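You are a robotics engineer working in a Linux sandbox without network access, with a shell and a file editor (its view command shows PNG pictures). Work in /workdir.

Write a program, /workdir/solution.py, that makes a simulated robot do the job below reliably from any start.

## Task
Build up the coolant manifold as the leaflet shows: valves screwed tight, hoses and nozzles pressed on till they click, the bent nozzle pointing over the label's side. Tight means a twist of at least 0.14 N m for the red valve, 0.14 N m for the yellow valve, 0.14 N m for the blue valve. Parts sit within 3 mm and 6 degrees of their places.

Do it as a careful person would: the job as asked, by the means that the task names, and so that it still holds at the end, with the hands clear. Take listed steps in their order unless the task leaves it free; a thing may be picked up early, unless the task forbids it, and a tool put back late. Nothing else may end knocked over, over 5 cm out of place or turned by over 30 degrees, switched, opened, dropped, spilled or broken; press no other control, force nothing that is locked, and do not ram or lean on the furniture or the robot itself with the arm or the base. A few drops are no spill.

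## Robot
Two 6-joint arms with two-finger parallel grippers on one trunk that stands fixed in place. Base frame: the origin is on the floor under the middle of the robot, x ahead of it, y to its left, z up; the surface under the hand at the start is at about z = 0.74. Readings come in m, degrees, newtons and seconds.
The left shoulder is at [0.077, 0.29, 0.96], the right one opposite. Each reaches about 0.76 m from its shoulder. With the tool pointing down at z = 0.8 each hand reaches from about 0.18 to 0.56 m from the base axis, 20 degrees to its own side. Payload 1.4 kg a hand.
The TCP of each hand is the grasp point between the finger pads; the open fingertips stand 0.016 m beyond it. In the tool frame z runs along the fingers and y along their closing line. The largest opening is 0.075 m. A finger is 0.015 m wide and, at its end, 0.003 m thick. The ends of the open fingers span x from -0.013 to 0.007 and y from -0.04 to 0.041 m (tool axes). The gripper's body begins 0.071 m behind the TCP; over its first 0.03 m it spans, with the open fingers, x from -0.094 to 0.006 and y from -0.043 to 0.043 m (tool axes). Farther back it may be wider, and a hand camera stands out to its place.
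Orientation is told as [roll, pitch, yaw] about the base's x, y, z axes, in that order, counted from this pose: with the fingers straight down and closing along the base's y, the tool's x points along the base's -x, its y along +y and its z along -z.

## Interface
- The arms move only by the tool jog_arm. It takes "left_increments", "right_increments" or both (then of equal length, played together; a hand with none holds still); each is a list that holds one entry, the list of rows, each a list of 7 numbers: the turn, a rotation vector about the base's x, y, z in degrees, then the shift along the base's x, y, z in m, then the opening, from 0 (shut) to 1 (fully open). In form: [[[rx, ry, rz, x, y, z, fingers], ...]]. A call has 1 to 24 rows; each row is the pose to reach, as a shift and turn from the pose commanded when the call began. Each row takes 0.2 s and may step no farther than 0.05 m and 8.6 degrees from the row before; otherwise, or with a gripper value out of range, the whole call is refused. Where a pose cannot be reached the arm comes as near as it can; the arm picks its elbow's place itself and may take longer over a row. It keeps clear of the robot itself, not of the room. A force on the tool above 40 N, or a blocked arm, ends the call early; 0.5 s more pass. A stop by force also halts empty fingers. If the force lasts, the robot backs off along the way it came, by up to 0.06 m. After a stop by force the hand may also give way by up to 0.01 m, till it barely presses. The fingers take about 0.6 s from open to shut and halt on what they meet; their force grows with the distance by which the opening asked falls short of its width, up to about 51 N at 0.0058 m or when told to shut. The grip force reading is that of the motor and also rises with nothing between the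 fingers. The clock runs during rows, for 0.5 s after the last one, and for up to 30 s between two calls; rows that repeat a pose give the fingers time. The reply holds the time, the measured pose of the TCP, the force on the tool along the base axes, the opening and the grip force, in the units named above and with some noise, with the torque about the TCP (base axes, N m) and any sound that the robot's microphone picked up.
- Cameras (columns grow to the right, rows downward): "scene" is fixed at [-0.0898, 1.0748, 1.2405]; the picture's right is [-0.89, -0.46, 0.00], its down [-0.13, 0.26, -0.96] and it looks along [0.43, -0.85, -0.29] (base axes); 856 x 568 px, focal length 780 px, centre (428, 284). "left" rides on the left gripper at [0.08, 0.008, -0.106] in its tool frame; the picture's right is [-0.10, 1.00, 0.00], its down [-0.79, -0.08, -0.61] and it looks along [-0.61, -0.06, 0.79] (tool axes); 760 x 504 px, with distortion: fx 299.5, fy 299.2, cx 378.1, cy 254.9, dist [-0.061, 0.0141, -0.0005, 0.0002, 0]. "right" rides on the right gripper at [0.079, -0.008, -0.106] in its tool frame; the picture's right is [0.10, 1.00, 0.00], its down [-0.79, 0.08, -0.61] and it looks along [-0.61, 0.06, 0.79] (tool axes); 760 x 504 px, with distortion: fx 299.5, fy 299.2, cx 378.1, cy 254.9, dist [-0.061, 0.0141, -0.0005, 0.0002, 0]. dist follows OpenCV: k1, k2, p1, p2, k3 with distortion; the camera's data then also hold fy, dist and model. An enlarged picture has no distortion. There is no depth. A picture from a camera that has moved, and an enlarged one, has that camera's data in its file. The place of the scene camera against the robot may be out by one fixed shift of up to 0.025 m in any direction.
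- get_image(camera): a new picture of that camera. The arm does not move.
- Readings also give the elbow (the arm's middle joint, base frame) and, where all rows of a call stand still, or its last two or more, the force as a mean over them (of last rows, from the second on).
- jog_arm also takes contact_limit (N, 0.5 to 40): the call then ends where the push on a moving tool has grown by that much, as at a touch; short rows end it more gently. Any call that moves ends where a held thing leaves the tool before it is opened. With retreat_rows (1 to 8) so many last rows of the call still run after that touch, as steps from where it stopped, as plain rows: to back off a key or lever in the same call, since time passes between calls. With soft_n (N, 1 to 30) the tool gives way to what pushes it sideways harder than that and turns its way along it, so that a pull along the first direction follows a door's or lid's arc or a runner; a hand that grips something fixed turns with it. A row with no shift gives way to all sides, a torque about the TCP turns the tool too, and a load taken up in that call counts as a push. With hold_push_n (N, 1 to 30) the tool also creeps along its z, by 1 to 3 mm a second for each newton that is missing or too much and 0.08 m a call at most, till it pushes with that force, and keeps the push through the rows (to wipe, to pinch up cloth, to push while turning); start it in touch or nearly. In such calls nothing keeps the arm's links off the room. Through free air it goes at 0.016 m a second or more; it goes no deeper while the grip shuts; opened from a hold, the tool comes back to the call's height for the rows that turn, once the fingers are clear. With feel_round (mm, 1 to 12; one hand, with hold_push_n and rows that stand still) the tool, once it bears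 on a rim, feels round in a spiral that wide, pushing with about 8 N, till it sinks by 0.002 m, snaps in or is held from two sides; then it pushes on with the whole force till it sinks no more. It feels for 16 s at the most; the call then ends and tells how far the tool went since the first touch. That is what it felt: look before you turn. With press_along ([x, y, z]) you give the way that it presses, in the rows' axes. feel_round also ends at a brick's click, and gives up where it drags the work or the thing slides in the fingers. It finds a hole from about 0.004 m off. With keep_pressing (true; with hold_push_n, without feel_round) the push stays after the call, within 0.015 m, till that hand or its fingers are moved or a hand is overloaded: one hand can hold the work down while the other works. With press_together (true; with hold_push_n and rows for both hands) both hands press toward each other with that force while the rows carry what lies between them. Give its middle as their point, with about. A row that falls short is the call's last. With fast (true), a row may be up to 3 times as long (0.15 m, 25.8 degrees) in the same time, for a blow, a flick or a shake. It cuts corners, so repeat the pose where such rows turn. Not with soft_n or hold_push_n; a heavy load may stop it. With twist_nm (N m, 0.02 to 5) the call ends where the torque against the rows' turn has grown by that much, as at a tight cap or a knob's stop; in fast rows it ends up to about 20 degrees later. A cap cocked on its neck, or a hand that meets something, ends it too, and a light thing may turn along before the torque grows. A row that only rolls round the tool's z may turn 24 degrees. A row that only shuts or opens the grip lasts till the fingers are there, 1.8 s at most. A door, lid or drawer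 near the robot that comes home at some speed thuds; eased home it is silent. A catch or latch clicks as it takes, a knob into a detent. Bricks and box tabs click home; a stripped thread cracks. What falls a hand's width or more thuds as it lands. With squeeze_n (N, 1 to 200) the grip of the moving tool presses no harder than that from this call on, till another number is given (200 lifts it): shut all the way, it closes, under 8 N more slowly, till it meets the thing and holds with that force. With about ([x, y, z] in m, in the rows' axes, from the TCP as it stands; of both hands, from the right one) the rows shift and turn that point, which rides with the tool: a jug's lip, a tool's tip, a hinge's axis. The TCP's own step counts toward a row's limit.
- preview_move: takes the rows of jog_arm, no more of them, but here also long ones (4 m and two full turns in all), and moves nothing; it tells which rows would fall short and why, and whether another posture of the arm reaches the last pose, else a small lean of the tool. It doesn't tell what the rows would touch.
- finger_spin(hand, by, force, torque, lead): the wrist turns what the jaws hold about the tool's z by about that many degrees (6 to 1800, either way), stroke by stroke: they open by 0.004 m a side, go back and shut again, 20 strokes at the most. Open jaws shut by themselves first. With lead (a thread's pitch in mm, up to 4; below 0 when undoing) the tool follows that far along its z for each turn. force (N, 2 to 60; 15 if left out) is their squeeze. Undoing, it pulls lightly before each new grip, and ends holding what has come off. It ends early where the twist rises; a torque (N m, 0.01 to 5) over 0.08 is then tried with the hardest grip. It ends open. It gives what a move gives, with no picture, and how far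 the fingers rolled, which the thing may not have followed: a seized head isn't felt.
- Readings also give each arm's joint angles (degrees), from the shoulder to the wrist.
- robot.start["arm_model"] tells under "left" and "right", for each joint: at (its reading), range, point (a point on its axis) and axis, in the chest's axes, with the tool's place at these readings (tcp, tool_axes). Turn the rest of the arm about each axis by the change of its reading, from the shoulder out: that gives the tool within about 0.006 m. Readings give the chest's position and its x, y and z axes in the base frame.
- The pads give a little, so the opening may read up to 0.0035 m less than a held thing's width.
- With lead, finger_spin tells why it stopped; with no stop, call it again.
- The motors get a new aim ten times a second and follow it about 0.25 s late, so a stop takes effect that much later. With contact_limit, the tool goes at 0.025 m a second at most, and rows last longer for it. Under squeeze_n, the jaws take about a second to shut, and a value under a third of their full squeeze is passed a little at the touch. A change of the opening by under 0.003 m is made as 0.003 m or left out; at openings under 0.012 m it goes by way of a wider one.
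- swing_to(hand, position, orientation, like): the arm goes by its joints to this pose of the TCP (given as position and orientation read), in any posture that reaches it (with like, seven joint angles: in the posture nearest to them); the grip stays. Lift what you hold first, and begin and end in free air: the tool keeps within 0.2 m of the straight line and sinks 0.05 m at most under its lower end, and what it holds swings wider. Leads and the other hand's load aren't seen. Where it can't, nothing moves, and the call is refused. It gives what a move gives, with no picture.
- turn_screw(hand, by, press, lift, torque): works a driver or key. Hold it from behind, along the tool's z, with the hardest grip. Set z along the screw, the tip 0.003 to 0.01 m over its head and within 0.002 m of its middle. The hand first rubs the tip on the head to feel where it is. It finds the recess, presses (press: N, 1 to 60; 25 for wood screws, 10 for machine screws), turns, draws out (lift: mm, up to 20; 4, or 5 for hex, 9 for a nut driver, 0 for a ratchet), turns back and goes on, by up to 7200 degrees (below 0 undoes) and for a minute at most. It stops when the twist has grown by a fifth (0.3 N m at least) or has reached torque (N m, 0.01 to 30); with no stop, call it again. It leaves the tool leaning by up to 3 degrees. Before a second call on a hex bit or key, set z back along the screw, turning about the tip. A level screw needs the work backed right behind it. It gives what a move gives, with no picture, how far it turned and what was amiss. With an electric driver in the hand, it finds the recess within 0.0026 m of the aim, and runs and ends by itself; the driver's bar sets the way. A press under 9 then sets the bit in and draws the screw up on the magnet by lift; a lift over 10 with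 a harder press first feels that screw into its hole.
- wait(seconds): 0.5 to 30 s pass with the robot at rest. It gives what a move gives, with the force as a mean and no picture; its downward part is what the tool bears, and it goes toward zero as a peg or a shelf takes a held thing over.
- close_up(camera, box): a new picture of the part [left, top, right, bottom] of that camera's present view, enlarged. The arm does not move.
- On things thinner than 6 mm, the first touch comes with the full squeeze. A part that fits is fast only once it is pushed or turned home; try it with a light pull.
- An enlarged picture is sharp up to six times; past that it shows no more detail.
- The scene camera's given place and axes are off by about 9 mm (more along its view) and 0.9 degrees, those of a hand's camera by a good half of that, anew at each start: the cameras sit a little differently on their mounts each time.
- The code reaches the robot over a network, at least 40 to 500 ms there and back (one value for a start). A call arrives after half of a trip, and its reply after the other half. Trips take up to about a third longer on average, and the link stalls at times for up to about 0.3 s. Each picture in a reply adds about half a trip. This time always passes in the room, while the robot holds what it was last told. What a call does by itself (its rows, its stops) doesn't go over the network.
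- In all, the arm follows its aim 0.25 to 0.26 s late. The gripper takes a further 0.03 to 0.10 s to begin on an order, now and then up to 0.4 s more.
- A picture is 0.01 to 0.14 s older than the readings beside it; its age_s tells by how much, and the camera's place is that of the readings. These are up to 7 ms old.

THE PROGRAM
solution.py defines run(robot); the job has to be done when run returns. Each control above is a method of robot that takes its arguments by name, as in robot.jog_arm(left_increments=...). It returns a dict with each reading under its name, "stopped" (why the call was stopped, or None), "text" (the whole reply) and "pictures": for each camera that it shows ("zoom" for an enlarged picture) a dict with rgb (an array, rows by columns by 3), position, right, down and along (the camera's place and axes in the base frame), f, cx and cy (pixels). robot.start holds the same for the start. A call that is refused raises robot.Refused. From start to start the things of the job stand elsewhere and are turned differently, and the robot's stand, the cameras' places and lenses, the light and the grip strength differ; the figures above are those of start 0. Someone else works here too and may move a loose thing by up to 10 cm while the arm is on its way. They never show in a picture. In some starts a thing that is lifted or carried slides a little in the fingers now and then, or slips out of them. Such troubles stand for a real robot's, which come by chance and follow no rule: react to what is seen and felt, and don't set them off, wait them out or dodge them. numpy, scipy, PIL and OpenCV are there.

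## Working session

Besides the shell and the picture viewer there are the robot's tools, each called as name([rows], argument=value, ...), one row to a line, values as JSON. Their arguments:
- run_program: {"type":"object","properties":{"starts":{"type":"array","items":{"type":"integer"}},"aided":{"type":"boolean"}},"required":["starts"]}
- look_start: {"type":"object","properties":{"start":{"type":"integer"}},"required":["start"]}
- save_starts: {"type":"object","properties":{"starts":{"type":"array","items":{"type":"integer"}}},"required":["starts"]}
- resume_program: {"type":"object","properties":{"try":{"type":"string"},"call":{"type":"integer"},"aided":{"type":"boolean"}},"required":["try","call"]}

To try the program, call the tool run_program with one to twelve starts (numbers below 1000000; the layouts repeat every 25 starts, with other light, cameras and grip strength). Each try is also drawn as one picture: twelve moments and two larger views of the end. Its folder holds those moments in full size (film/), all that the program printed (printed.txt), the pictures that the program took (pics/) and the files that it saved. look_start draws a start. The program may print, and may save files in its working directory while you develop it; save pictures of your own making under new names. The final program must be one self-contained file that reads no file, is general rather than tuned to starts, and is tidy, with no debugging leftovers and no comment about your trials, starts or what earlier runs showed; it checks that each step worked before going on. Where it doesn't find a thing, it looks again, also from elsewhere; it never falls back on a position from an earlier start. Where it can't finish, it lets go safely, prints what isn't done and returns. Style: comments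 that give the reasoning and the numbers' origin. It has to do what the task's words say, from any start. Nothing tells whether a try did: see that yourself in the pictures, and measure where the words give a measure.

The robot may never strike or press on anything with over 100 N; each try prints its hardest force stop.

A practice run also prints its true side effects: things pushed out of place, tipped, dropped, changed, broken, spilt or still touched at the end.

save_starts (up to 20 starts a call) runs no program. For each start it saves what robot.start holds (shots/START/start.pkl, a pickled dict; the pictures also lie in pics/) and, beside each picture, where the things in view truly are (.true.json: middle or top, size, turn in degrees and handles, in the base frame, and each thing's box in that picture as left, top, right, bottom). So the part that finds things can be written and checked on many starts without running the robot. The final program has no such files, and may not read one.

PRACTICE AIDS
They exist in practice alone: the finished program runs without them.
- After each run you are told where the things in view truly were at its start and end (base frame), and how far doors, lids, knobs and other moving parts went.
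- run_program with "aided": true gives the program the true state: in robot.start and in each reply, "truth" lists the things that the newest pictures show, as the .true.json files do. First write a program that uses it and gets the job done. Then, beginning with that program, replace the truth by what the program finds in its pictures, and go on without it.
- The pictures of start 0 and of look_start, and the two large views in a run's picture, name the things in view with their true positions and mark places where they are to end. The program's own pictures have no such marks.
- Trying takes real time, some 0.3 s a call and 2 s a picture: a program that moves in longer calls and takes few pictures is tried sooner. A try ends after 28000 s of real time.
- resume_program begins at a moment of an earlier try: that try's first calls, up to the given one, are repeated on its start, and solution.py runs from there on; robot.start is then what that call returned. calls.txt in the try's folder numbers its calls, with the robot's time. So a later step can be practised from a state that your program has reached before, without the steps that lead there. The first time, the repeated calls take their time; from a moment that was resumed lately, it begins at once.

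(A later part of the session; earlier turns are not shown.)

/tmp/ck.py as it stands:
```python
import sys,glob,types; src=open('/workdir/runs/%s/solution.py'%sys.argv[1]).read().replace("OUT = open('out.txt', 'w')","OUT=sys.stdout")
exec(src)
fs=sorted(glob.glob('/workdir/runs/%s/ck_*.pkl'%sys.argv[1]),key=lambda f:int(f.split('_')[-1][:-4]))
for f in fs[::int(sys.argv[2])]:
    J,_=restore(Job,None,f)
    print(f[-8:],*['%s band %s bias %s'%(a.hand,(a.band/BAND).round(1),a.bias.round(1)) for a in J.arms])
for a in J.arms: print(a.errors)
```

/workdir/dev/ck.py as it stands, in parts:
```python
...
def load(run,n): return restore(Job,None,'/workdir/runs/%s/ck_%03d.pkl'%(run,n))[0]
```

```bash
cd /workdir/dev; cat hands.py
```

```text
from job import *
#BEGIN
class Hands(Eyes):
    """The single steps of the work."""

    def pick(self, kind, plan):
        """Take a loose part by the grasp that plan gives, which is chosen anew after each close look at the part."""
        choice = plan(self.world, self.arms, kind)
        arm = choice.arm
        for _ in range(3):
            aimed, (outlook, gap) = choice.over, plan_outlook(self.world, kind, choice)
            arm.opening = gap / 0.075
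            self.travel(arm, outlook, hold=3)
            measured = self.sight(arm, kind)
            choice = plan(self.world, [arm], kind, aimed)
            if not choice:
                raise Trouble('the %s lies otherwise than it seemed to' % kind.name)
            if near(choice.over, aimed):
                break
        T, tool, over = self.world.loose[kind], choice.tool, choice.over
        note('pick', kind.name, arm.hand, 'cost', round(choice.cost, 1), 'gap', round(choice.gap, 3), 'slant', round(np.degrees(np.arcsin(tool[2, 1]))), 'lean', round(np.degrees(np.arccos(-T[:3, 2] @ tool[:3, 2]))), 'skew', round(np.linalg.norm(rotvec((inv(T) @ choice.gripped)[:3, :3]))), 'q', arm.ik(tool)[0].round())
        arm.opening, way = choice.gap / 0.075, way_in(tool)
        if not near(arm.tool, over):
            self.travel(arm, over)
        # A slanted grasp scoops the part up. The lower finger has to touch it first, and to stay on the bench: if the
        # upper one touches first, the part rolls under it and lifts the soft arm.
        scoop = abs(tool[2, 1]) > 0.15 and abs(T[2, 2]) < 0.7
        tool = shifted(tool, scoop * 0.2 * (choice.gap - choice.width) * np.sign(tool[2, 1]) * tool[:3, 1])
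        start = max(0.022, (over[2, 3] - tool[2, 3]) - 0.025)
        for height, tolerance, tries in ((start, 0.002, 3), (0.008, 0.003, 1), (0.0, 0.0013, 2)):
            arm.settle(shifted(tool, height * way), tolerance=tolerance, tries=tries)
            note('  down', np.round(1000 * arm.miss(shifted(tool, height * way)), 1), self.latest['stopped'] or '', arm.force)
        peek(arm, 'down')
        if scoop:
            arm.play([arm.bearing(tool, np.zeros(3))(1.5)], hold=1)
            note('  bears', np.round(1000 * arm.miss(tool), 1), arm.force)
            for gap in np.arange(choice.gap - 0.004, choice.width - 0.002, -0.004):
                arm.grip(gap)
            peek(arm, 'closing')
        arm.grip(0.0, rows=3, squeeze_n=200)
        note('  shut', arm.gap, choice.width, np.round(1000 * arm.miss(tool), 1), arm.force)
        peek(arm, 'shut')
        # The pads give 1.5 mm; where they are nearer together than that, they have only nipped the part's rim.
        if arm.gap < (choice.width - 0.0027 if scoop and kind.family == 'nozzle' else 0.003):
            arm.grip(choice.gap)
            arm.line(over)
            if not measured:
                self.lost.add(kind)
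            raise Trouble('the fingers missed the %s' % kind.name)
        arm.load, arm.hold = kind, inv(arm.tool) @ choice.gripped
        arm.hold[1, 3] -= apply(arm.hold, choice.height * UP)[1]
        del self.world.loose[kind]
        arm.line(shifted(arm.tool, 0.06 * UP), step=0.012, hold=2)
        self.check_load(arm)
        peek(arm, 'lifted')
        return arm

    def lay_aside(self, arm):
        """Lay the held part on a free place before the manifold, turned so that it can be taken for fitting."""
        kind = arm.load
        T = plan_laying(self.world, self.arms, arm, kind, arm.hold)
        if T is None:
            raise Trouble('there is no room to lay the %s down' % kind.name)
        tool = T @ inv(arm.hold)
        note('lay', kind.name, 1000 * apply(T, kind.middle), 'heading', round(np.degrees(np.arctan2(T[1, 2], T[0, 2]))), 'q', arm.ik(tool)[0].round())
        self.travel(arm, shifted(tool, 0.035 * UP), hold=1)
        for height in (0.012, 0.005, 0.001):
            arm.settle(shifted(tool, height * UP), tolerance=0.001, tries=1)
        note('  laid', np.round(1000 * arm.miss(tool), 1), arm.force)
        arm.relax()
        self.check_load(arm)
        self.note_place(kind, arm.tool @ arm.hold)
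        arm.load = None
        self.laid[kind] += 1
        arm.grip(arm.gap + 0.007, rows=2)
        arm.opening = min(1.0, (arm.gap + 0.010) / 0.075)
        arm.line(shifted(arm.tool, 0.045 * way_in(arm.tool)), step=0.012)

    def put(self, arm):
        """Set the held part into its port or onto its ball, see that it has gone in, and let it stand there."""
        kind = arm.load
        self.feel(arm, arm.look(apply(arm.tool @ arm.hold, kind.points), 0.008))
        cost, turn = fitting(self.world, arm, kind, inv(arm.hold)[None])
        note('put', kind.name, cost, turn)
        if not np.isfinite(cost[0]):
            raise Trouble('the %s cannot be fitted as it is held' % kind.name)
        M, seat = self.world.manifold, seat_of(kind) @ about_z(turn[0])
        mouth, rest, arm.clicked = DEPTHS[kind.family], RESTS[kind.family], False
        short, back = 0.0, -unit((M @ seat @ inv(arm.hold))[:3, 2] * [1, 1, 0])

        def goal(height):
            return shifted(M @ seat @ inv(arm.hold), height * UP + short * back)

        def go(height, **options):
            arm.settle(goal(height), arm.hold[:3, 3], **options)
            self.check_load(arm)
            note('  at %.0f' % (1000 * height), 1000 * error(), arm.force, 'click' * arm.clicked)

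        def error():
            return (arm.tool @ arm.hold - M @ seat)[:3, 3]

        self.travel(arm, goal(mouth + 0.028), hold=1)
        go(mouth + 0.012, tolerance=0.003, tries=2)
        M = self.aim(arm, M)
        # A picture is least sure along its line of sight, so that is the way along which further tries are spread.
        for short in np.array([0.6 * (kind.family != 'valve'), 1.8, 3.0, -1.0, 1.0, -2.2]) / 1000:
            go(mouth + 0.004, tolerance=0.001, tries=3)
            M = self.aim(arm, M)
            for _ in range(3):
                go(mouth + 0.0015, tolerance=0.0009, tries=2)
                if np.linalg.norm((error() - short * back)[:2]) < 0.0012:
                    break
            for height in np.linspace(mouth, rest - 0.002, 4 if kind.family == 'hose' else 3)[1:]:
                go(height, tolerance=0.0005, tries=1)
            for force in (2, 4):
                if error()[2] > rest + 0.0015:
                    press = arm.bearing(goal(rest), arm.hold[:3, 3])
                    arm.play([press(force)] * 2 + [press(0.5)], hold=1)
                    note('  nudged', force, 1000 * error(), arm.force, 'click' * arm.clicked)
            M = self.aim(arm, M, apart=False)
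            off = error()
            note('  in?', 1000 * off)
            if arm.clicked or off[2] < rest + 0.0025 and np.linalg.norm(off[:2]) < 0.005:
                if kind.family == 'nozzle':
                    self.press(arm, M @ seat)
                return self.let_go(arm, M, kind.round)
            arm.line(shifted(arm.tool, (mouth + 0.005 - off[2]) * UP), hold=1)
        arm.line(shifted(arm.tool, 0.03 * UP))
        raise Trouble('the %s does not go onto its seat' % kind.name)

    def let_go(self, arm, M, judge=True):
        """Let go of a part on its seat, and judge it if it has clicked."""
        kind, turn = arm.load, turn_of(inv(M) @ arm.tool @ arm.hold)
        if arm.clicked and kind.family != 'valve':
            self.fast.add(kind)
        self.world.placed[kind] = seat_of(kind) @ about_z(turn) if kind in self.fast else resting(kind, turn)
        self.last_seen[kind], arm.load = apply(arm.tool @ arm.hold, kind.middle), None
        arm.relax()
        arm.grip(TOP_GAP, rows=2)
        if judge and kind in self.fast:
            self.gauge(arm, kind, M)
            self.approve(arm, kind)

    def approve(self, arm, kind, share=0.42):
        """A part is done if it has clicked, and was seen to sit and to point within this share of the task's 6 degrees."""
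        T = self.world.placed[kind]
        if kind in self.fast and (T - seat_of(kind))[2, 3] < 0.0043 * share and (kind.round or abs(off_turn(kind, turn_of(T))) < 6 * share):
            self.world.built[kind] = seat_of(kind) @ about_z(turn_of(self.world.placed.pop(kind)))
            self.withdraw(arm)
        return kind in self.world.built

    def withdraw(self, arm):
        arm.line(shifted(arm.tool, 0.055 * way_out(arm.tool)), step=0.012)

    def straddle(self, arm, kind, G, M):
        """Bring the open fingers round a standing part, to the grasp G; the part is measured on the way."""
        def goal():
            return M @ shifted(seat_of(kind), (self.world.placed[kind] - seat_of(kind))[2, 3] * UP) @ G

        if not near(arm.tool, goal(), 0.03, 35):
            for other in self.arms:
                if np.linalg.norm((other.tool - goal())[:3, 3]) < 0.05:
                    self.withdraw(other)
            out = way_out(goal()) * (kind.length - G[2, 3] + 0.025)
            arm.opening = WIDE_GAP / 0.075
            self.travel(arm, shifted(goal(), out), hold=3)
            M = self.gauge(arm, kind, M)
            arm.opening = TOP_GAP / 0.075
            arm.settle(shifted(goal(), 0.5 * out), tolerance=0.003, tries=2)
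        arm.line(goal(), step=0.01, hold=2)
        if arm.miss(goal())[2] > 0.012:
            self.withdraw(arm)
            raise Trouble('a finger has come down on the %s' % kind.name)
        return self.gauge(arm, kind, M)

    def nearest_arm(self, kind):
        place = apply(self.world.manifold, seat_of(kind)[:3, 3])
        return min(self.arms, key=lambda arm: np.linalg.norm(arm.tool[:3, 3] - place))

    def screw(self, kind):
        """Turn a valve down stroke by stroke, till the fingers slip on it under a twist well over the one asked for."""
        plan = plan_screwing(self.world, self.arms, kind, self.nearest_arm(kind))
        if not plan:
            raise Trouble('there is no room to turn the %s' % kind.name)
        arm, lean, first, last = plan
        note('screw', kind.name, arm.hand, lean, first, last)
        seat, heading = seat_of(kind), np.clip(turn_of(inv(self.world.manifold) @ arm.tool @ pose(DOWN)), last + 30, first - 30)
        M = self.straddle(arm, kind, grasp(heading, lean, VALVE_HOLD, across=-0.006), self.world.manifold)
        gauged = heading

        def height():
            return (self.world.placed[kind] - seat)[2, 3]

        def sweep(to, below=0.0, **options):
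            """Turn the hand about the valve to this heading; gives the twist that it meets there."""
            nonlocal heading
            headings = np.linspace(heading, to, 2 + int(abs(to - heading) / 7.8))[1:]
            tool = M @ seat @ grasp(headings, lean + 0 * headings, VALVE_HOLD + height() - below + 0 * headings, across=-0.006)
            heading = to if arm.follow(arm.ik(tool)[0], **options) else turn_of(inv(M) @ arm.tool @ pose(DOWN))
            return arm.twist((M @ seat)[:3, 3])

        def stroke(free, squeeze):
            """One stroke, pressing 1.5 mm down so that the thread takes; whether it ended tight. Slipping fingers walk off
            the valve, so within 1.2 mm of home the twist is read every 35 degrees. It has to be high twice running."""
            sweep(first, hold=1)
            arm.opening, high, options = 0.0, 0, dict(first=2, squeeze_n=squeeze)
            while heading > last + 5 and high < 2:
                leg = min(heading - last, 15 if high else max(35, 360 * (height() - 0.0012) / PITCH))
                twist = sweep(heading - leg, 0.0015, hold=1, **options) - free
                note('  leg', round(leg), round(twist, 2), arm.gap, arm.force, 1000 * (arm.tool - M @ seat @ grasp(heading, lean, VALVE_HOLD + height(), across=-0.006))[:3, 3])
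                if arm.gap < 0.012:
                    break
                high, options = high + 1 if twist > TIGHT else 0, {}
                self.world.placed[kind][2, 3] -= np.clip(height(), 0, PITCH * leg / 360)
            arm.grip(VALVE_GAP)
            return high == 2

        free = np.clip(sweep(heading - 25, hold=1), 0, 0.15)
        note('  free', round(free, 2))
        for squeeze in (38, 38, 45, 50, 50):
            tight = any(stroke(free, squeeze) for _ in range(2 + int(height() / PITCH * 360 / (first - last))))
            sweep(gauged, hold=2)
            M = self.gauge(arm, kind, M)
            if tight and height() < 0.0015:
                self.world.built[kind] = seat
                del self.world.placed[kind]
                return self.withdraw(arm)
            self.world.placed[kind][2, 3] = seat[2, 3] + np.clip(height(), 0, 0.006)
        raise Trouble('the %s does not come tight' % kind.name)

    def press(self, arm, seat):
        """Press the held part down in ever harder pulses till it clicks. If it never does, a light pull tells whether
        it is fast all the same. A nozzle gives to a pull by some millimetres, so it gets a last push after that."""
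        kind, point = arm.load, arm.hold[:3, 3]
        before = apply(arm.tool, point)
        press = arm.bearing(pose(arm.tool[:3, :3], arm.tool[:3, 3] + (seat[:3, 3] - before) * [1, 1, 0]), point)
        for force in (14, 18, 22, 26, 30)[kind.family == 'hose':]:
            arm.play([press(force)] * 3 + [press(1)])
            note('  pressed', force, 1000 * (apply(arm.tool, point) - before), arm.force, 'click' * arm.clicked, arm.gap)
            self.check_load(arm)
            if arm.clicked or kind in self.fast:
                return
            if seat[2, 3] - apply(arm.tool, point)[2] > 0.008:
                break
        low = apply(arm.tool, point)[2]
        arm.play([press(0), press(-3), press(-6)], hold=2, step=0.02)
        note('  pulled', round(1000 * (apply(arm.tool, point)[2] - low), 1), arm.force, self.latest['stopped'] or '', arm.gap)
        self.check_load(arm)
        if apply(arm.tool, point)[2] - low > 0.006:
            self.world.placed.pop(kind, None)
            arm.line(shifted(arm.tool, 0.02 * UP), hold=2)
            raise Trouble('the %s came off at a light pull' % kind.name)
        arm.play([press(0)] + [press(18)] * 3 + [press(1)])
        self.fast.add(kind)

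    def press_from_above(self, kind):
        """Take a part that stands on its ball from above, turn it to point as it should, and press it home."""
        M, height = self.world.manifold, top_hold(kind)
        for _ in range(6):
            plan = plan_pressing(self.world, self.arms, kind, turn_of(self.world.placed[kind]), self.nearest_arm(kind))
            if not plan:
                break
            arm, lean, start, low, high = plan
            note('above', kind.name, arm.hand, lean, start, low, high)
            M = self.straddle(arm, kind, grasp(start, lean, height, 0.007), M)
            if self.approve(arm, kind):
                return
            T = self.world.placed[kind]
            turn = 0.0 if kind.round else np.clip(-off_turn(kind, turn_of(T)), low - start, high - start)
            upright = M @ pose(p=T[:3, 3])
            arm.settle(upright @ grasp(start, lean, height, 0.007), tolerance=0.0012, tries=3)
            arm.load, arm.hold, arm.clicked = kind, inv(arm.tool) @ upright @ about_z(turn_of(T)), False
            arm.grip(0.0, rows=3, squeeze_n=200)
            note('  shut', arm.gap, 'turn', round(turn, 1), 1000 * arm.miss(upright @ grasp(start, lean, height, 0.007)))
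            self.check_load(arm)
            if abs(turn) > 1:
                tool = upright @ about_z(np.linspace(0, turn, 2 + int(abs(turn) / 7))[1:]) @ inv(upright) @ arm.tool
                arm.follow(arm.ik(shifted(tool, -0.001 * UP))[0], hold=2)
            if kind not in self.fast or (T - seat_of(kind))[2, 3] > 0.001:
                self.press(arm, M @ seat_of(kind))
            self.let_go(arm, M)
            if kind in self.world.built:
                return
        raise Trouble('the %s does not come to sit and point right' % kind.name)


TRIES = 24


class Job(Hands):
    """The order of the work, and what to do when a step fails."""

    def move_aside(self, kind):
        self.lay_aside(self.pick(kind, plan_any))

    def make_room(self, kind, place):
        """Move the loose part that lies nearest to this place, other than this kind."""
        distances = {other: np.linalg.norm(apply(T, other.middle) - place) for other, T in self.world.loose.items() if other is not kind}
        for other in sorted(distances, key=distances.get):
            if distances[other] < 0.16 and plan_any(self.world, self.arms, other):
                return self.move_aside(other)
        raise Trouble('no hand can get at the %s' % kind.name)

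    def pick_early(self):
        """Fetch, while that is still easy, one part that the parts fitted before it would put out of reach."""
        waiting = [kind for kind in KINDS if kind not in self.world.built]
        for n, kind in enumerate(waiting):
            if n and kind in self.world.loose:
                later = self.world.supposing(built={other: seat_of(other) for other in waiting[:n]})
                now, then = plan_any(self.world, self.arms, kind), plan_any(later, self.arms, kind)
                if now and (not then or then.cost > now.cost + 3):
                    note('early', kind.name, now.cost, then and then.cost)
                    self.move_aside(kind)
                    return True
        return False

    def advance(self, kind, tries):
        """One step toward having this part fast, from wherever it is now."""
        world = self.world
        for arm in self.arms:
            if arm.load:
                return self.lay_aside(arm)
        if self.lost:
            return self.search(min(self.lost, key=KINDS.index))
        if kind in world.placed:
            return self.screw(kind) if kind.family == 'valve' else self.press_from_above(kind)
        if not tries and kind in (VALVES[0], HOSES[0], NOZZLES[0]):
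            for _ in range(4):
                if not self.pick_early():
                    break
        direct, other = plan_direct(world, self.arms, kind), plan_any(world, self.arms, kind)
        note('next', kind.name, direct and round(direct.cost, 1), other and round(other.cost, 1))
        if direct and direct.cost < 20 + 12 * self.laid[kind]:
            self.put(self.pick(kind, plan_direct))
        elif not other:
            self.make_room(kind, self.last_seen[kind])
        elif not any(np.isfinite(lean_costs(world, arm, kind, HOLDS[kind.family][0] / 1000)[LEANS > kind.tilt - 40]).any() for arm in self.arms):
            self.make_room(kind, apply(world.manifold, seat_of(kind)[:3, 3]) - [0.08, 0, 0])
        else:
            self.move_aside(kind)

    def fit_part(self, kind):
        """Work on a part till it is done. A step that could not even begin may rest on a false reading of where the
        part is, so it is sought anew; the third such step ends the work."""
        idle = 0
        for tries in range(TRIES):
            if kind in self.world.built or idle == 3:
                break
            clock = self.latest['time']
            try:
                self.advance(kind, tries)
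            except Trouble as trouble:
                print('%s: %s' % (kind.name, trouble))
                note('TROUBLE', trouble)
                if self.latest['time'] == clock or kind in self.lost and 'nowhere' in str(trouble):
                    idle += 1
                    self.lost.add(kind)
            checkpoint(self, '%03d' % STATE['n'])
        if kind not in self.world.built:
            raise Trouble('the %s could not be fitted' % kind.name)

    def inspect(self, kind):
        """A last look at a nozzle, from 0.1 m off. If a later step has moved it, it no longer counts as done."""
        tool = self.world.manifold @ seat_of(kind) @ grasp(np.arange(-40, 41, 20.0), np.full(5, 20.0), np.full(5, 0.05), 0.06)
        arm = max(self.arms, key=lambda arm: arm.ik(tool)[1].max() + 10 * (arm is self.nearest_arm(kind)))
        arm.opening = 1.0
        self.travel(arm, tool[arm.ik(tool)[1].argmax()], hold=3)
        self.world.placed[kind] = self.world.built.pop(kind)
        self.gauge(arm, kind, self.world.manifold)
        self.approve(arm, kind, 0.7)

    def build(self):
        for kind in KINDS:
            self.fit_part(kind)
        for kind in NOZZLES:
            try:
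                self.inspect(kind)
            except Trouble as trouble:
                print('%s: %s' % (kind.name, trouble))
                note('TROUBLE', trouble)
            self.fit_part(kind)
```

```bash
cd /workdir/dev; sed -n 94,112p plan.py; cat calib.py; cat shapes.py
```

```text
        self.tool, self.gripped = grasps.T @ grasps.G[k], grasps.T @ grasps.swing[k]
        top = apply(grasps.T, grasps.kind.points)[:, 2].max()
        self.over = shifted(self.tool, max(0.045, top + 0.02 - lowest_corner(self.tool, gap)) * UP)


def cheapest(choices):
    return min((choice for choice in choices if choice), key=lambda choice: choice.cost, default=None)


class Grasps:
    """Ways to take a part at pose T. The fingers close across its axis or, on a short lying part, end to end."""

    def __init__(self, kind, T, skews=(0,)):
        self.kind, self.T = kind, T
        down = -T[2, :3]
        self.floor, lying = apply(T, kind.points)[:, 2].min(), abs(down[2]) < 0.7
        heights = [h / 1000 for h in HOLDS[kind.family] if h < kind.length * 1000 - 15]
        below = np.degrees(np.arctan2(down[1], down[0]))
        if lying:
from core import *
#BEGIN
def blobs(view, colour, least):
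    count, _, stats, centres = cv2.connectedComponentsWithStats((view.map(colour) > 0.5).astype(np.uint8))
    return [(centres[k], stats[k, 4]) for k in range(1, count) if stats[k, 4] >= least]


def ring_guesses(view):
    """Poses of the manifold in the camera's frame, from pairs of spots that may be two of its rings."""
    C = view.camera
    spots = {colour: [(C[:3, :3] @ view.ray(uv), area) for uv, area in blobs(view, colour, 60)] for colour in COLOURS}
    found = []
    for one, other in itertools.combinations(COLOURS, 2):
        for (a, area_a), (b, area_b), slope in itertools.product(spots[one], spots[other], (-0.15, -0.07, 0, 0.07, 0.15)):
            normal = np.array([0, slope, 1])
            if max(a @ normal, b @ normal) > -0.1:
                continue
            A, B = -a / (a @ normal), -b / (b @ normal)
            scale = (PORTS[one] - PORTS[other])[1] / np.linalg.norm(A - B)
            areas = np.array([area_a / (a @ normal) ** 2, area_b / (b @ normal) ** 2]) * (scale / view.f[0]) ** 2
            along = unit(A - B)
            up = unit(UP - along * along[2])
            M = pose(np.stack([np.cross(along, up), along, up], 1), C[:3, 3] + scale * A - along * PORTS[one][1] - 0.036 * up)
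            if 3e-4 < areas.min() and areas.max() < 2.5e-3 and abs(M[2, 3] - TABLE) < 0.06:
                X = inv(C) @ M
                match = [sample(view.map(colour), view.project(apply(X, 0.85 * points[32:64] + 0.15 * PORTS[colour]))[None]).mean()
                         for points, colour in RINGS]
                found.append((min(match) + sum(match), X))
    return [X for match, X in sorted(found, key=lambda entry: -entry[0])[:3] if match > 2.2]


def spread(degrees, metres):
    return np.diag(np.r_[np.radians(np.broadcast_to(degrees, 3)), np.broadcast_to(metres, 3)] ** 2)


def find_rings(view):
    for X in ring_guesses(view):
        X, covariance, share = fit([(view, view.hidden)], RINGS, X, spread(8, 0.02), (12, 8, 6, 4, 3, 3, 3))
        if share > 0.75:
            return X, covariance
    return None


def find_tips(views):
    view = views[0]
    X = inv(view.arm.read_mount)
    bright = np.sort([v.rgb.sum(2, np.float32) for v in views], 0)[-2]
    bright = cv2.resize(bright, None, fx=4, fy=4, interpolation=cv2.INTER_CUBIC)
    tips = []
    for side in (-1, 1):
        u, v = np.round(4 * view.project(apply(X, [-0.01, side * (view.gap / 2 + 0.004), -0.025]))).astype(int)
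        tip = np.round(4 * view.project(apply(X, APEX * [1, side, 1] + [0, side * view.gap / 2, 0]))).astype(int)
        dark, light = np.median(bright[v - 8:v + 8, u - 8:u + 8]), np.percentile(bright[tip[1] - 160:tip[1], tip[0] - 120:tip[0] + 120], 15)
        labels = cv2.connectedComponents((bright < (dark + light) / 2).astype(np.uint8))[1]
        rows, columns = np.nonzero(labels[:, tip[0] - 120:tip[0] + 120] == labels[v, u])
        if not len(rows) or abs(rows.min() - tip[1]) > 120:
            return None
        tips.append([columns[rows < rows.min() + 6].mean() + tip[0] - 120 + 0.5, rows.min()])
    return np.array(tips) / 4 - 0.5


def departures(X0, X):
    D = inv(X0) @ X
    return np.concatenate([Rotation.from_matrix(D[:, :3, :3]).as_rotvec(), D[:, :3, 3]], 1)


class Calibration:
    def __init__(self, arms):
        self.arms, self.place = arms, None
        self.sightings = {arm: [] for arm in arms}

    @staticmethod
    def pose_of(place):
        return pose(rot([0, 0, place[2]]), [place[0] / 1000, place[1] / 1000, TABLE])

    @property
    def manifold(self):
        return self.pose_of(self.place)

    def add(self, view, X, covariance):
        weight = np.linalg.cholesky(inv(covariance + spread([0.2, 1.0, 0.2], 0.0007)))
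        self.sightings[view.arm].append((view.read, view.way, X, weight))
        if self.place is None:
            M = view.camera @ X
            self.place = np.r_[M[:2, 3] * 1000, np.degrees(np.arctan2(M[1, 0], M[0, 0]))]
        self.solve()

    def misfit(self, arm, place, errors, robust=None):
        parts = [errors / ERROR_SPREAD]
        mount = true_mount(arm.read_mount, errors)
        if arm.tips is not None:
            tips = [APEX * [1, side, 1] + [0, side * 0.0375, 0] for side in (-1, 1)]
            parts.append((arm.lens.project(apply(inv(mount), tips)) - arm.tips).ravel() / 0.7)
        if self.sightings[arm]:
            read, way, X, weight = (np.array(column) for column in zip(*self.sightings[arm]))
            expected = inv(true_tool(arm.hand, true_joints(read, way, errors), errors) @ mount) @ self.pose_of(place)
            parts.append(np.einsum('nij,ni->nj', weight, departures(X, expected)).ravel())
        return np.concatenate(parts)

    def solve(self):
        for scale in (30, 8, 3, 3):
            H, g = 1e-6 * np.eye(33), np.zeros(33)
            for n, arm in enumerate(self.arms):
                x = np.r_[self.place, arm.errors]
                r = self.misfit(arm, x[:3], x[3:])
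                J = np.stack([(self.misfit(arm, y[:3], y[3:]) - r) / 0.01 for y in x + 0.01 * np.eye(18)], 1)
                w = 1 / (1 + (r / scale) ** 2)
                count = 6 * len(self.sightings[arm])
                if count:
                    w[-count:] /= np.repeat(1 + ((r[-count:].reshape(-1, 6) ** 2).sum(1) / (3 * scale) ** 2) ** 2, 6)
                index = np.r_[0:3, 3 + 15 * n:18 + 15 * n]
                H[np.ix_(index, index)] += (J.T * w) @ J
                g[index] += (J.T * w) @ r
            step = np.linalg.solve(H, g)
            self.place = self.place - step[:3]
            for n, arm in enumerate(self.arms):
                arm.errors = arm.errors - step[3 + 15 * n:18 + 15 * n]


SURVEY = [((0.25, 0.40, 0.97), 10, 0), ((0.44, 0.38, 1.00), 5, 16), ((0.54, 0.30, 1.02), 0, 30),
          ((0.50, 0.07, 1.01), -15, 31), ((0.40, 0.06, 0.97), -10, 14), ((0.28, 0.08, 0.96), -25, 0)]
from vis import *
#BEGIN
COLOURS = ('red', 'yellow', 'blue')
PORT_SPACING, RING_RADIUS, BLOCK_TOP, RING_TOP = 75.0, 15.8, 28.0, 39.7
SPOUT_HEIGHT, SPOUT_LENGTH = 29.6, 21.6
PORTS = {colour: np.array([0, k * PORT_SPACING, RING_TOP]) / 1000 for colour, k in zip(COLOURS, (1, 0, -1))}
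RINGS = [(lathe([(BLOCK_TOP, RING_RADIUS), (RING_TOP - 1, RING_RADIUS), (RING_TOP, RING_RADIUS - 1)])
          + port * [1, 1, 0], colour) for colour, port in PORTS.items()]


def ball(top):
    return lathe([(top - 12, 5), (top - 9.5, 6.5), (top - 7, 7), (top - 5, 7), (top - 2.5, 6.2), (top - 1, 5.27), (top, 3.9)])


def valve(colour):
    return [(lathe([(0, 4.9), (2.5, 4.9)]), 'brass'), (lathe([(2.5, 5.7), (9, 5.7)]), None),
            (lathe([(9, 13), (10, 13.9), (22, 13.9), (23, 13)]), 'brass'),
            (lathe([(23, 11), (47, 11), (49, 9)]), colour), (lathe([(31.3, 12.4), (38.5, 12.4)]), colour),
            (ball(61), colour)]


def hose(links):
    body = [(lathe([(0, 10.2), (0.7, 11), (12, 11), (16.3, 6.4)]), 'grey')]
    body += [(lathe([(z, 10.4), (z + 1, 11), (z + 7.8, 11), (z + 15.8, 6.7)]), 'grey') for z in 16 * np.arange(1, links + 1)]
    return body + [(ball(27.5 + 16 * links), 'grey')]


def nozzle(colour):
    body = [lathe([(0, 10.3), (0.7, 11), (12.1, 11)]), lathe([(12.1, 10.45), (15, 10.45), (20.8, 6.8)])]
    if colour == 'red':
        body += [lathe([(20.8, 6.8), (44.5, 2.85)])]
    elif colour == 'yellow':
        body += [np.vstack([block([-3.1, 3.1], [-5.4, 5.4], [20.8]), block([-3.3, 3.3], [-15.7, 15.7], [39.7, 41.8]),
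                            block([-2.7, 2.7], [-15.1, 15.1], [42.4])])]
    else:
        body += [lathe([(20.8, 6.85), (35.6, 6.85), (37.9, 4.4)]),
                 apply(pose(rot([0, -90, 0]), SPOUT_HEIGHT / 1000 * UP), lathe([(3, 5.55), (SPOUT_LENGTH, 3.4)]))]
    return [(points, colour) for points in body]


def finger(side, gap, grow=0.0):
    """One finger in the tool frame: a triangular plate, flat inside, thickening toward its root."""
    inner = gap * 500 - grow
    return np.vstack([block([x0 - grow, 6 + grow], [side * inner, side * (inner + thick + 2 * grow)], [z])
                      for x0, thick, z in ((-6, 3, 16 + grow), (-94, 30, -71))])


def gripper(gap, grow=0.0):
    return [(finger(side, gap, grow), None) for side in (-1, 1)] + [(block([-94, 8], [-50, 50], [-100, -66]), None)]
```

```bash
cd /workdir/dev; cat f.sh; grep -n "jet" ../runs/060_start610/out.txt | head -5; awk '/next jet/{f=1} f' ../runs/060_start610/out.txt | cut -c1-190 | head -90
```

```text
#!/bin/bash
# f.sh RUN PATTERN BEFORE AFTER [all]
if [ -n "$5" ]; then cat /workdir/runs/$1/out.txt; else grep -v "^\[[0-9]* [0-9]*s\]   " /workdir/runs/$1/out.txt; fi | cut -c1-175 | grep -B$3 -A$4 -m1 "$2"; echo
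299:[503 1026s] next jet nozzle None 21.5
304:[512 1050s] next jet nozzle None 21.5
309:[519 1061s] next jet nozzle None 21.5
310:[521 1064s] sight jet nozzle True [0.8  0.88 0.53] [ 5.7  4.2 -1.1] tilt 104 z 745.9
311:[521 1064s] pick jet nozzle right cost 29.7 gap 0.03 slant 23 lean 55 skew 0 q [  3.  80.  41.   7. -10.  22.]
[503 1026s] next jet nozzle None 21.5
[505 1035s] travel missed [ 0.04 -3.59 -1.83  0.27  0.15  0.83] [-0.2 -0.2  0.6]
[507 1038s] travel missed [-0.05  3.81 -3.87  3.29  0.15 -0.36] [3.7 0.8 0.6]
[510 1046s] travel missed [ 0.1  -0.79 -3.97  1.62 -0.12  0.9 ] [2.  0.4 1.2]
[512 1050s] TROUBLE the right arm does not get through
[512 1050s] next jet nozzle None 21.5
[513 1052s] travel missed [ 0.   -1.63 -3.8   3.54  0.03 -0.05] [2.3 0.9 1.8]
[515 1055s] travel missed [ 0.13 -0.71 -4.98  2.78  0.21  1.  ] [ 2.3 -0.5  0.8]
[517 1058s] travel missed [-0.01 -1.27 -4.78  1.6   0.09 -0.07] [-0.2  0.1  0.9]
[519 1061s] TROUBLE the right arm does not get through
[519 1061s] next jet nozzle None 21.5
[521 1064s] sight jet nozzle True [0.8  0.88 0.53] [ 5.7  4.2 -1.1] tilt 104 z 745.9
[521 1064s] pick jet nozzle right cost 29.7 gap 0.03 slant 23 lean 55 skew 0 q [  3.  80.  41.   7. -10.  22.]
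[523 1073s] travel missed [ -0.08   6.37 -13.94  10.81  -0.66  -1.03] [-1.5  0.1  1.5]
[525 1075s] STOP out of reach [  2.  84.  24.  23. -14.  21.]
[525 1075s] travel missed [ -0.05   9.59 -17.05  13.46  -0.61  -0.98] [-2.9 -0.4 -1.6]
[527 1077s] STOP out of reach [  2.  82.  23.  22. -14.  21.]
[530 1081s] STOP out of reach [  2.  80.  26.  18. -12.  21.]
[532 1084s] STOP out of reach [  2.  80.  24.  18. -12.  21.]
[532 1084s]   down [20.5  3.2 53.9]  [ 0.8  0.6 -0.3]
[534 1086s] STOP out of reach [  2.  79.  24.  17. -13.  21.]
[534 1086s]   down [24.4 -0.9 78.4]  [-0.7 -1.4  0.1]
[536 1088s] STOP out of reach [  2.  78.  25.  15. -13.  22.]
[538 1091s] STOP out of reach [  2.  76.  25.  13. -13.  22.]
[538 1091s]   down [ 36.4  -2.  126. ]  [4.  0.4 0.5]
[540 1093s] STOP out of reach [  2.  81.  24.  15. -13.  22.]
[540 1093s]   bears [26.3 -1.5 72. ] [ 2.4 -0.2 -1. ]
[544 1098s]   shut 0.0 0.022 [31.  -1.4 88.6] [ 0.3 -0.2  0.1]
[546 1100s] STOP out of reach [  2.  81.  24.  15. -13.  22.]
[546 1100s] TROUBLE the fingers missed the jet nozzle
[546 1100s] next jet nozzle None 29.6
[549 1111s] travel missed [ -0.13   6.03 -13.31  10.32  -0.37  -0.95] [0.8 0.3 1.6]
[551 1113s] STOP out of reach [  2.  83.  24.  22. -14.  21.]
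[551 1113s] travel missed [ -0.03   8.34 -16.46  12.37  -0.45  -0.93] [ 1.9 -0.3 -0.3]
[553 1115s] STOP out of reach [  2.  81.  24.  22. -13.  21.]
[554 1115s] sight jet nozzle True [0.75 0.97 1.  ] [ 0.9 -3.3 -1.4] tilt 103 z 744.5
[554 1115s] pick jet nozzle right cost 26.2 gap 0.036 slant 23 lean 55 skew 0 q [  2.  81.  39.   7. -10.  22.]
[557 1120s] STOP out of reach [  1.  81.  25.  16. -13.  21.]
[559 1123s] STOP out of reach [  1.  80.  25.  15. -13.  20.]
[559 1123s]   down [24.   0.1 52.7]  [3.7 0.7 0.2]
[561 1125s] STOP out of reach [  1.  80.  24.  15. -14.  21.]
[561 1125s]   down [27.4 -3.3 78.9]  [-2.3 -0.3 -0.2]
[563 1128s] STOP out of reach [  1.  78.  25.  13. -15.  22.]
[565 1130s] STOP out of reach [  1.  78.  25.  12. -15.  22.]
[565 1130s]   down [ 37.1  -2.3 120.2]  [1.1 0.  0.7]
[567 1133s] STOP out of reach [  1.  83.  24.  13. -15.  22.]
[567 1133s]   bears [23.4 -1.6 53.9] [1.1 0.4 0.8]
[573 1140s]   shut 0.0 0.022 [24.2 -2.1 51.3] [ 0.1  0.1 -0.5]
[575 1143s] STOP out of reach [  2.  83.  23.  14. -15.  22.]
[575 1143s] TROUBLE the fingers missed the jet nozzle
[575 1143s] next jet nozzle None 26.2
[578 1152s] travel missed [-0.08  0.52  0.    0.2   0.34 -0.51] [ 0.9 -0.2 -0.4]
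[581 1155s] sight jet nozzle True [0.74 0.98 1.  ] [-1.2  1.5  0.3] tilt 104 z 744.9
[581 1155s] pick jet nozzle right cost 25.4 gap 0.036 slant 23 lean 55 skew 0 q [  2.  80.  41.   6. -10.  22.]
[584 1160s]   down [-0.6  0.3 -0.2]  [ 3.7 -0.6 -2.1]
[585 1162s]   down [-1.7 -0.6 -2.3]  [-0.3 -1.1  0.2]
[587 1164s]   down [ 0.4 -2.4  0.7]  [-4.9 -0.1  1.3]
[588 1165s]   bears [-1.  -3.3 -2.1] [1.8 0.5 3.5]
[593 1171s]   shut 0.009 0.022 [-3.1 -3.8 -5.9] [-0.8 -1.5  3.1]
[595 1174s] TROUBLE the fingers missed the jet nozzle
[595 1174s] next jet nozzle None 25.4
[596 1176s] travel missed [-0.01 -0.95  0.23 -0.12  0.42 -0.24] [-2.2  0.3  0.6]
[599 1179s] doubt [0.6 0.4 1. ]
[599 1179s] sight jet nozzle True [0.74 0.92 1.  ] [ 5.8  9.5 -1.2] tilt 104 z 743.7
[599 1179s] TROUBLE the jet nozzle lies otherwise than it seemed to
[599 1179s] next jet nozzle None None
[599 1179s] TROUBLE no hand can get at the jet nozzle
[601 1186s] travel missed [-0.03 -0.91 -0.45 -0.05 -0.35 -0.32] [2.8 0.  1.2]
[605 1191s] travel missed [-0.37 -0.54 -0.72  0.54  0.16 -0.32] [ 1.9 -0.7  1. ]
[608 1193s] found jet nozzle [ 750.27 -214.85  747.89] [-1.02 -3.49  4.23] [  0.79   1.   174.19]
[608 1193s] next jet nozzle None None
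[608 1193s] TROUBLE no hand can get at the jet nozzle
[612 1198s] found jet nozzle [ 749.28 -212.82  747.16] [-0.99  2.03 -0.73] [  0.79   0.98 176.45]
[612 1198s] next jet nozzle None None
[612 1198s] TROUBLE no hand can get at the jet nozzle
[613 1201s] Traceback (most recent call last):
  File "solution.py", line 2293, in run
    try: go(Rec(robot))
         ~~^^^^^^^^^^^^
  File "solution.py", line 2311, in go
    try: J.build()
         ~~~~~~~^^
  File "solution.py", line 2219, in build
    self.fit_part(kind)
    ~~~~~~~~~~~~~^^^^^^
  File "solution.py", line 2205, in fit_part
    raise Trouble('the %s could not be fitted' % kind.name)
devsol.Trouble: the jet nozzle could not be fitted
```

```bash
cd /workdir; ls; ls shots | head -40 | tr '\n' ' '; python3 - <<'E'
import pickle
s=pickle.load(open('shots/0/start.pkl','rb'))
for j in s['arm_model']['right']['joints'] if 'joints' in s['arm_model']['right'] else s['arm_model']['right'].items(): print(j)
E
grep -A12 "^### 525 " runs/060_start610/replies.txt | cut -c1-400; awk '$1>=520 && $1<=532' runs/060_start610/lags.txt
```

```text
__pycache__
dev
pics
runs
shots
solution.py
start0
0 1 10 11 12 13 14 15 16 17 18 19 2 20 21 22 23 24 25 26 27 28 29 3 30 31 32 33 34 35 36 37 38 39 4 5 6 7 8 9 ('at', [34.75, 21.13, 0.0, 80.7, 76.77, 89.29, 33.75])
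('range', [[-148.0, 173.0], [-88.0, 118.0], [0.0, 0.0], [2.0, 175.0], [-88.0, 88.0], [2.0, 178.0], [-118.0, 118.0]])
('point', [[0.06, -0.3, -0.0409], [0.0764, -0.2886, 0.0], [0.0764, -0.2886, 0.0], [0.1546, -0.2343, 0.2462], [0.3617, -0.0906, 0.2547], [0.3957, -0.0671, 0.1817], [0.3637, -0.0887, 0.1454]])
('axis', [[0.0, 0.0, 1.0], [-0.5701, 0.8216, 0.0], [0.0, 0.0, 0.0], [-0.5701, 0.8216, 0.0], [-0.5701, 0.8216, 0.0], [-0.8214, -0.5699, -0.0244], [0.0129, 0.0241, -0.9996]])
('slides', [False, False, False, False, False, False, False])
('tcp', [0.3214, -0.0864, 0.0139])
('tool_axes', [[-0.9998, -0.0176, -0.0133], [-0.0179, 0.9996, 0.0239], [0.0129, 0.0241, -0.9996]])
### 525 jog_arm {} 
 time: 1075.3
left_position: [0.2706, 0.4584, 0.9978]
left_orientation: [2.2, -10.1, 36.5]
left_force: [0.3, -0.1, 0.2]
left_torque: [-0.03, 0.01, 0.02]
left_finger_gap: 0.0403
left_gripper_force: 0.0
left_joint angles: [-35.6, -1.5, 0.0, 101.1, 70.3, 92.4, 0.9]
left_elbow: [0.071, 0.308, 1.224]
right_position: [0.7401, -0.2213, 0.7891]
right_orientation: [33.0, -40.7, -24.9]
right_force: [-2.9, -0.4, -1.6]
520 right 30.7 3.7 0 0.15 -2.17 -0.29 -0.87 -0.5 0.65 9.8 69.4 30.1 31.6 24.7 53.8
522 right 17.9 1.0 0 -0.22 3.62 -3.41 0.17 -0.87 -0.84 2.1 71.7 17.7 43.6 -13.1 21.4
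523 right 26.3 1.2 0 -0.08 -4.13 15.02 -12.12 -0.11 -0.04 1.9 80.5 26.8 20.7 -13.8 20.6
525 right 58.6 9.1 0 -0.03 -12.48 18.2 -14.88 1.58 2.42 2.0 83.9 23.6 23.4 -13.8 20.7
527 right 32.5 6.1 0 -0.18 -10.94 18.84 -13.9 1.35 2.29 2.1 82.3 23.0 22.4 -13.5 20.8
529 right 13.6 1.4 0 -0.09 -1.25 5.91 -5.26 0.92 0.79 2.0 80.6 23.8 19.6 -11.0 21.5
530 right 36.8 2.1 0 -0.75 -0.18 8.01 -6.72 -2.45 -1.05 1.9 79.6 25.7 18.0 -12.3 21.0
532 right 27.2 2.1 0 -0.17 -3.55 12.08 -7.61 1.68 -0.66 1.9 80.2 23.5 18.3 -12.3 20.6
```

```bash
cd /workdir; for n in 522 523 525 527 529 530; do awk -v n=$n '$1=="###"{f=($2==n)} f' runs/060_start610/replies.txt | grep -v "^left_\|^chest\|right_torque\|right_finger\|right_gripper\|right_elbow" | cut -c1-500; done
```

```text
### 522 jog_arm {} 
 time: 1069.8
right_position: [0.7145, -0.2228, 0.9167]
right_orientation: [31.7, -38.6, -25.0]
right_force: [-0.6, 0.4, 0.7]
right_joint angles: [2.1, 71.7, 0.0, 17.7, 43.6, 76.9, 21.4]
right joints allow a turn about the tool's z of: [20.0, -40.0]
### 523 jog_arm {} 
 time: 1073.3
right_position: [0.7472, -0.2218, 0.8127]
right_orientation: [34.8, -43.3, -26.1]
right_force: [-1.5, 0.1, 1.5]
right_mean force: [-0.85, 0.0, 0.29]
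right_joint angles: [2.0, 93.5, 0.0, 0.2, 34.3, 76.2, 20.7]
right joints allow a turn about the tool's z of: [90.0, -140.0]
### 525 jog_arm {} 
 time: 1075.3
right_position: [0.7401, -0.2213, 0.7891]
right_orientation: [33.0, -40.7, -24.9]
right_force: [-2.9, -0.4, -1.6]
right_joint angles: [2.0, 93.6, 0.0, 3.7, 33.6, 76.3, 20.7]
right hand out of reach, approached as far as the arm can: row 1 (row 1: joint 3 at its end (1 is at the shoulder); short by 0.025 m and 5.0 degrees)
right joints allow a turn about the tool's z of: [10.0, -20.0]
### 527 jog_arm {} 
 time: 1077.3
right_position: [0.7497, -0.2211, 0.8141]
right_orientation: [34.9, -43.5, -26.4]
right_force: [2.8, -0.1, -0.2]
right_joint angles: [2.0, 91.6, 0.0, 4.0, 32.2, 76.4, 20.8]
right hand out of reach, approached as far as the arm can: row 1 (row 1: joint 3 at its end (1 is at the shoulder); short by 0.008 m and 2.0 degrees)
right joints allow a turn about the tool's z of: [10.0, -30.0]
### 529 jog_arm {} 
 time: 1080.0
right_position: [0.7619, -0.2284, 0.8353]
right_orientation: [36.3, -47.1, -29.9]
right_force: [1.3, 0.2, 0.7]
right_mean force: [1.86, 0.25, 0.88]
right_joint angles: [2.0, 90.7, 0.0, 3.2, 30.1, 79.0, 21.5]
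right joints allow a turn about the tool's z of: [0.0, 0.0]
### 530 jog_arm {} 
 time: 1081.3
right_position: [0.762, -0.2258, 0.8388]
right_orientation: [37.3, -47.6, -29.4]
right_force: [3.1, 0.0, 1.7]
right_joint angles: [1.9, 90.8, 0.0, 2.8, 29.8, 77.7, 21.0]
right hand out of reach, approached as far as the arm can: row 3 (row 3: joint 3 at its end (1 is at the shoulder); short by 0.012 m and 1.0 degrees)
right joints allow a turn about the tool's z of: [20.0, -20.0]
```

```bash
cd /workdir; cat dev/ck.py; cat dev/dry.py; python3 - <<'E'
import json,numpy as np
for L in range(25):
    seen={}
    for cam in ('scene','left','right'):
        import glob
        for f in glob.glob('shots/%d/pics/*%s.true.json'%(L,cam)):
            t=json.load(open(f)); t=t.get('things',t) if isinstance(t,dict) else t
            for x in t: seen[x['name']]=x
    out=[]
    for n,x in seen.items():
        c=x.get('centre') or x.get('middle')
        if c and any(w in n for w in('valve','hose','nozzle')):
            r=np.hypot(c[0]-0.06,abs(c[1])-0.3)
            if r>0.62: out.append('%s (%.3f %.3f) r=%.3f yaw %s'%(n,c[0],c[1],r,x.get('yaw')))
    print(L,out)
E
```

```text
"""Load the present build and a checkpoint, for planning offline."""
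import os,sys
os.chdir('/tmp')
exec(compile(open('/workdir/solution.py').read(),'solution.py','exec'))
def load(run,n): return restore(Job,None,'/workdir/runs/%s/ck_%03d.pkl'%(run,n))[0]
"""Kinematic dry run of the whole job from the saved surveys: vision is replaced by the believed poses."""
import sys,pickle,time,traceback; sys.path.insert(0,'/workdir/dev')
import job,hands,core,plan
from hands import *
job.Job=job.Eyes
VERB='-v' in sys.argv
LOG=[]
class Dry:
    class Refused(Exception): pass
    def __init__(s,J): s.J=J; s.t=0; s.calls=0; s.worst=(1,''); s.cmd={}; s.events=[]
    def reply(s,**k):
        s.calls+=1; return dict(stopped=None,heard='',text='',time=s.t,**k)
    def swing_to(s,hand,position,orientation,like):
        s.cmd[hand]=pose(Rotation.from_euler('xyz',orientation,degrees=True).as_matrix()@DOWN,position); s.t+=1; return s.reply()
    def jog_arm(s,**kw):
        hand=[h for h in SIDE if h+'_increments' in kw][0]; arm=[a for a in s.J.arms if a.hand==hand][0]
        rows=np.array(kw[hand+'_increments'][0]); assert 1<=len(rows)<=24, len(rows)
        prev=np.zeros(7)
        for x in rows:
            assert np.linalg.norm(x[3:6]-prev[3:6])<=0.05 and np.linalg.norm(rotvec(rot(x[:3])@rot(prev[:3]).T))<=8.6; assert 0<=x[6]<=1; prev=x
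        s.t+=0.2*len(rows)+1.0
        T0=s.cmd[hand]; P=pose(rot(rows[:,:3])@T0[:3,:3],T0[:3,3]+rows[:,3:6]); s.cmd[hand]=P[-1]
        fn=[f.name for f in traceback.extract_stack() if f.filename.endswith(('hands.py','job.py'))]
        r={}; heard=''
        read=arm.read; reads=[]
        if 'press' in fn: heard='snap'; reads=[read]
        else:
            for q in ik(hand,P)[0]:
                middle,band=arm.friction(read); read=np.clip(read,q-middle-band,q-middle+band); reads.append(read)
        T=fk(hand,reads[-1])[0]
        r[hand+'_position']=list(T[:3,3]); r[hand+'_orientation']=list(Rotation.from_matrix(T[:3,:3]@DOWN).as_euler('xyz',degrees=True))
        gap=r[hand+'_finger_gap']=max(x[6]*0.075,0.021)
        r[hand+'_force']=[0,0,0]; w=s.J.world
        tight=any((T_-seat_of(k))[2,3]<0.0005 for k,T_ in w.placed.items())
        r[hand+'_torque']=[0,0,0.4 if tight else 0.05]
        tools=arm.fk(true_joints(np.array(reads),arm.way,arm.errors))
        near=[k for k,T_ in list(w.loose.items())+[(k,w.manifold@T_) for k,T_ in {**w.placed,**w.built}.items()] if fn[-1] not in('travel','park') and np.linalg.norm(apply(T_,k.middle)-tools[:,:3,3],axis=1).min()<0.035 and (k is s.kind or k in column_of(s.kind))]
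        room=w.clearance(arm,tools,hand_balls(gap),near,floor=False).min()
        if room<0.002: s.events.append('%s/%s %.0f'%(s.kind.name,'.'.join(fn[-2:]),1000*room))
        out=s.reply(**r); out['heard']=heard; return out
def getJ(s):
    J=pickle.load(open(f'/tmp/J{s}.pkl','rb'))
    J.world.loose={[k for k in KINDS if k.name==kk.name][0]:T for kk,T in J.world.loose.items()}
    J.__class__=hands.Job; J.world.placed={}; J.world.blocked=[]; J.lost=set(); J.fast=set(); J.laid=dict.fromkeys(KINDS,0); J.last_seen={k:apply(T,k.middle) for k,T in J.world.loose.items()}
    D=Dry(J); J.latest={}; D.kind=KINDS[0]
    for a in J.arms:
        a.both=J.arms; a.anchored=True; a.robot,a.latest,a.load,a.hold,a.clicked=D,J.latest,None,None,False
        q=PARK*[SIDE[a.hand],1,1,1,1,1]; T=fk(a.hand,q)[0]; a.command=q; D.cmd[a.hand]=T; a.opening=1.0
        J.latest.update({a.hand+'_joint angles':[0]*7,a.hand+'_position':list(T[:3,3]),a.hand+'_orientation':list(Rotation.from_matrix(T[:3,:3]@DOWN).as_euler('xyz',degrees=True)),a.hand+'_finger_gap':0.075,a.hand+'_force':[0,0,0],'stopped':None,'time':0})
    return J,D
def note(*a):
    LOG.append(a)
    if VERB and not str(a[0]).startswith('  '): print('[%d %.0f]'%(D.calls,D.t),*a)
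core.lag=lambda *a:None
for m in (job,hands,core): m.note=note; m.show=m.peek=lambda *a:None; m.checkpoint=lambda *a,**k:None; m.STATE=dict(n=0); m.print=lambda *a:None
def look(s,*a,**k): s.robot.t+=0.4; s.robot.calls+=1
Arm.look=look
def sight(s,arm,kind): arm.look(); return True
Eyes.sight=sight
Eyes.feel=lambda s,*a,**k:None
def aim(s,arm,M,apart=True): arm.look(); return M
Eyes.aim=aim
def gauge(s,arm,kind,M): arm.look(); return M
Eyes.gauge=gauge
def search(s,kind): raise Trouble('search '+kind.name)
Eyes.search=search
_pick=Hands.pick
def pick(s,kind,*a): D.kind=kind; return _pick(s,kind,*a)
Hands.pick=pick
_adv=hands.Job.advance
def adv(s,kind,*a): D.kind=kind; return _adv(s,kind,*a)
hands.Job.advance=adv
if __name__=='__main__':
  np.set_printoptions(precision=2,suppress=True,linewidth=200)
  for s in [int(a) for a in sys.argv[1:] if a[0]!='-']:
    J,D=getJ(s); LOG.clear(); t0=time.time(); res='ok'
    try: J.build()
    except Trouble as e: res=str(e)
    except Exception: res=' | '.join(traceback.format_exc().splitlines()[-4:])
    c=lambda w:sum(a[0]==w for a in LOG)
    print('L%d'%s,res,'cpu %.0f sim %.0f calls %d'%(time.time()-t0,D.t,D.calls),'lays',c('lay'),'above',c('above'),'early',[a[1] for a in LOG if a[0]=='early'],'risky',['%s %.0f s%d'%(a[1],a[4],a[8]) for a in LOG if a[0]=='pick' and abs(a[8])>15],
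          'trouble',sorted({str(a[1]) for a in LOG if a[0]=='TROUBLE'}),'touch',sorted(set(D.events))[:8],flush=True)
0 []
1 ['yellow valve (0.616 0.014) r=0.625 yaw 125.0', 'bent nozzle (0.681 -0.457) r=0.641 yaw 130.0']
2 ['medium jointed hose (0.656 -0.103) r=0.628 yaw 66.0']
3 []
4 ['medium jointed hose (0.683 -0.375) r=0.627 yaw 44.0']
5 ['fan nozzle (0.700 -0.328) r=0.641 yaw 162.0']
6 []
7 []
8 []
9 ['jet nozzle (0.724 -0.260) r=0.665 yaw -74.0']
10 ['jet nozzle (0.753 -0.213) r=0.698 yaw -150.0']
11 []
12 ['jet nozzle (0.679 -0.255) r=0.621 yaw -26.0']
13 ['fan nozzle (0.700 -0.369) r=0.644 yaw -167.0', 'medium jointed hose (0.737 -0.327) r=0.678 yaw 59.0']
14 []
15 []
16 ['medium jointed hose (0.723 -0.359) r=0.666 yaw 43.0']
17 ['jet nozzle (0.675 -0.545) r=0.662 yaw -32.0']
18 []
19 ['fan nozzle (0.806 -0.253) r=0.747 yaw -65.0', 'medium jointed hose (0.702 -0.279) r=0.642 yaw 26.0']
20 []
21 ['jet nozzle (0.683 -0.260) r=0.624 yaw -132.0']
22 []
23 ['long jointed hose (0.678 -0.088) r=0.653 yaw -107.0', 'jet nozzle (0.729 -0.234) r=0.672 yaw -63.0']
24 []
```

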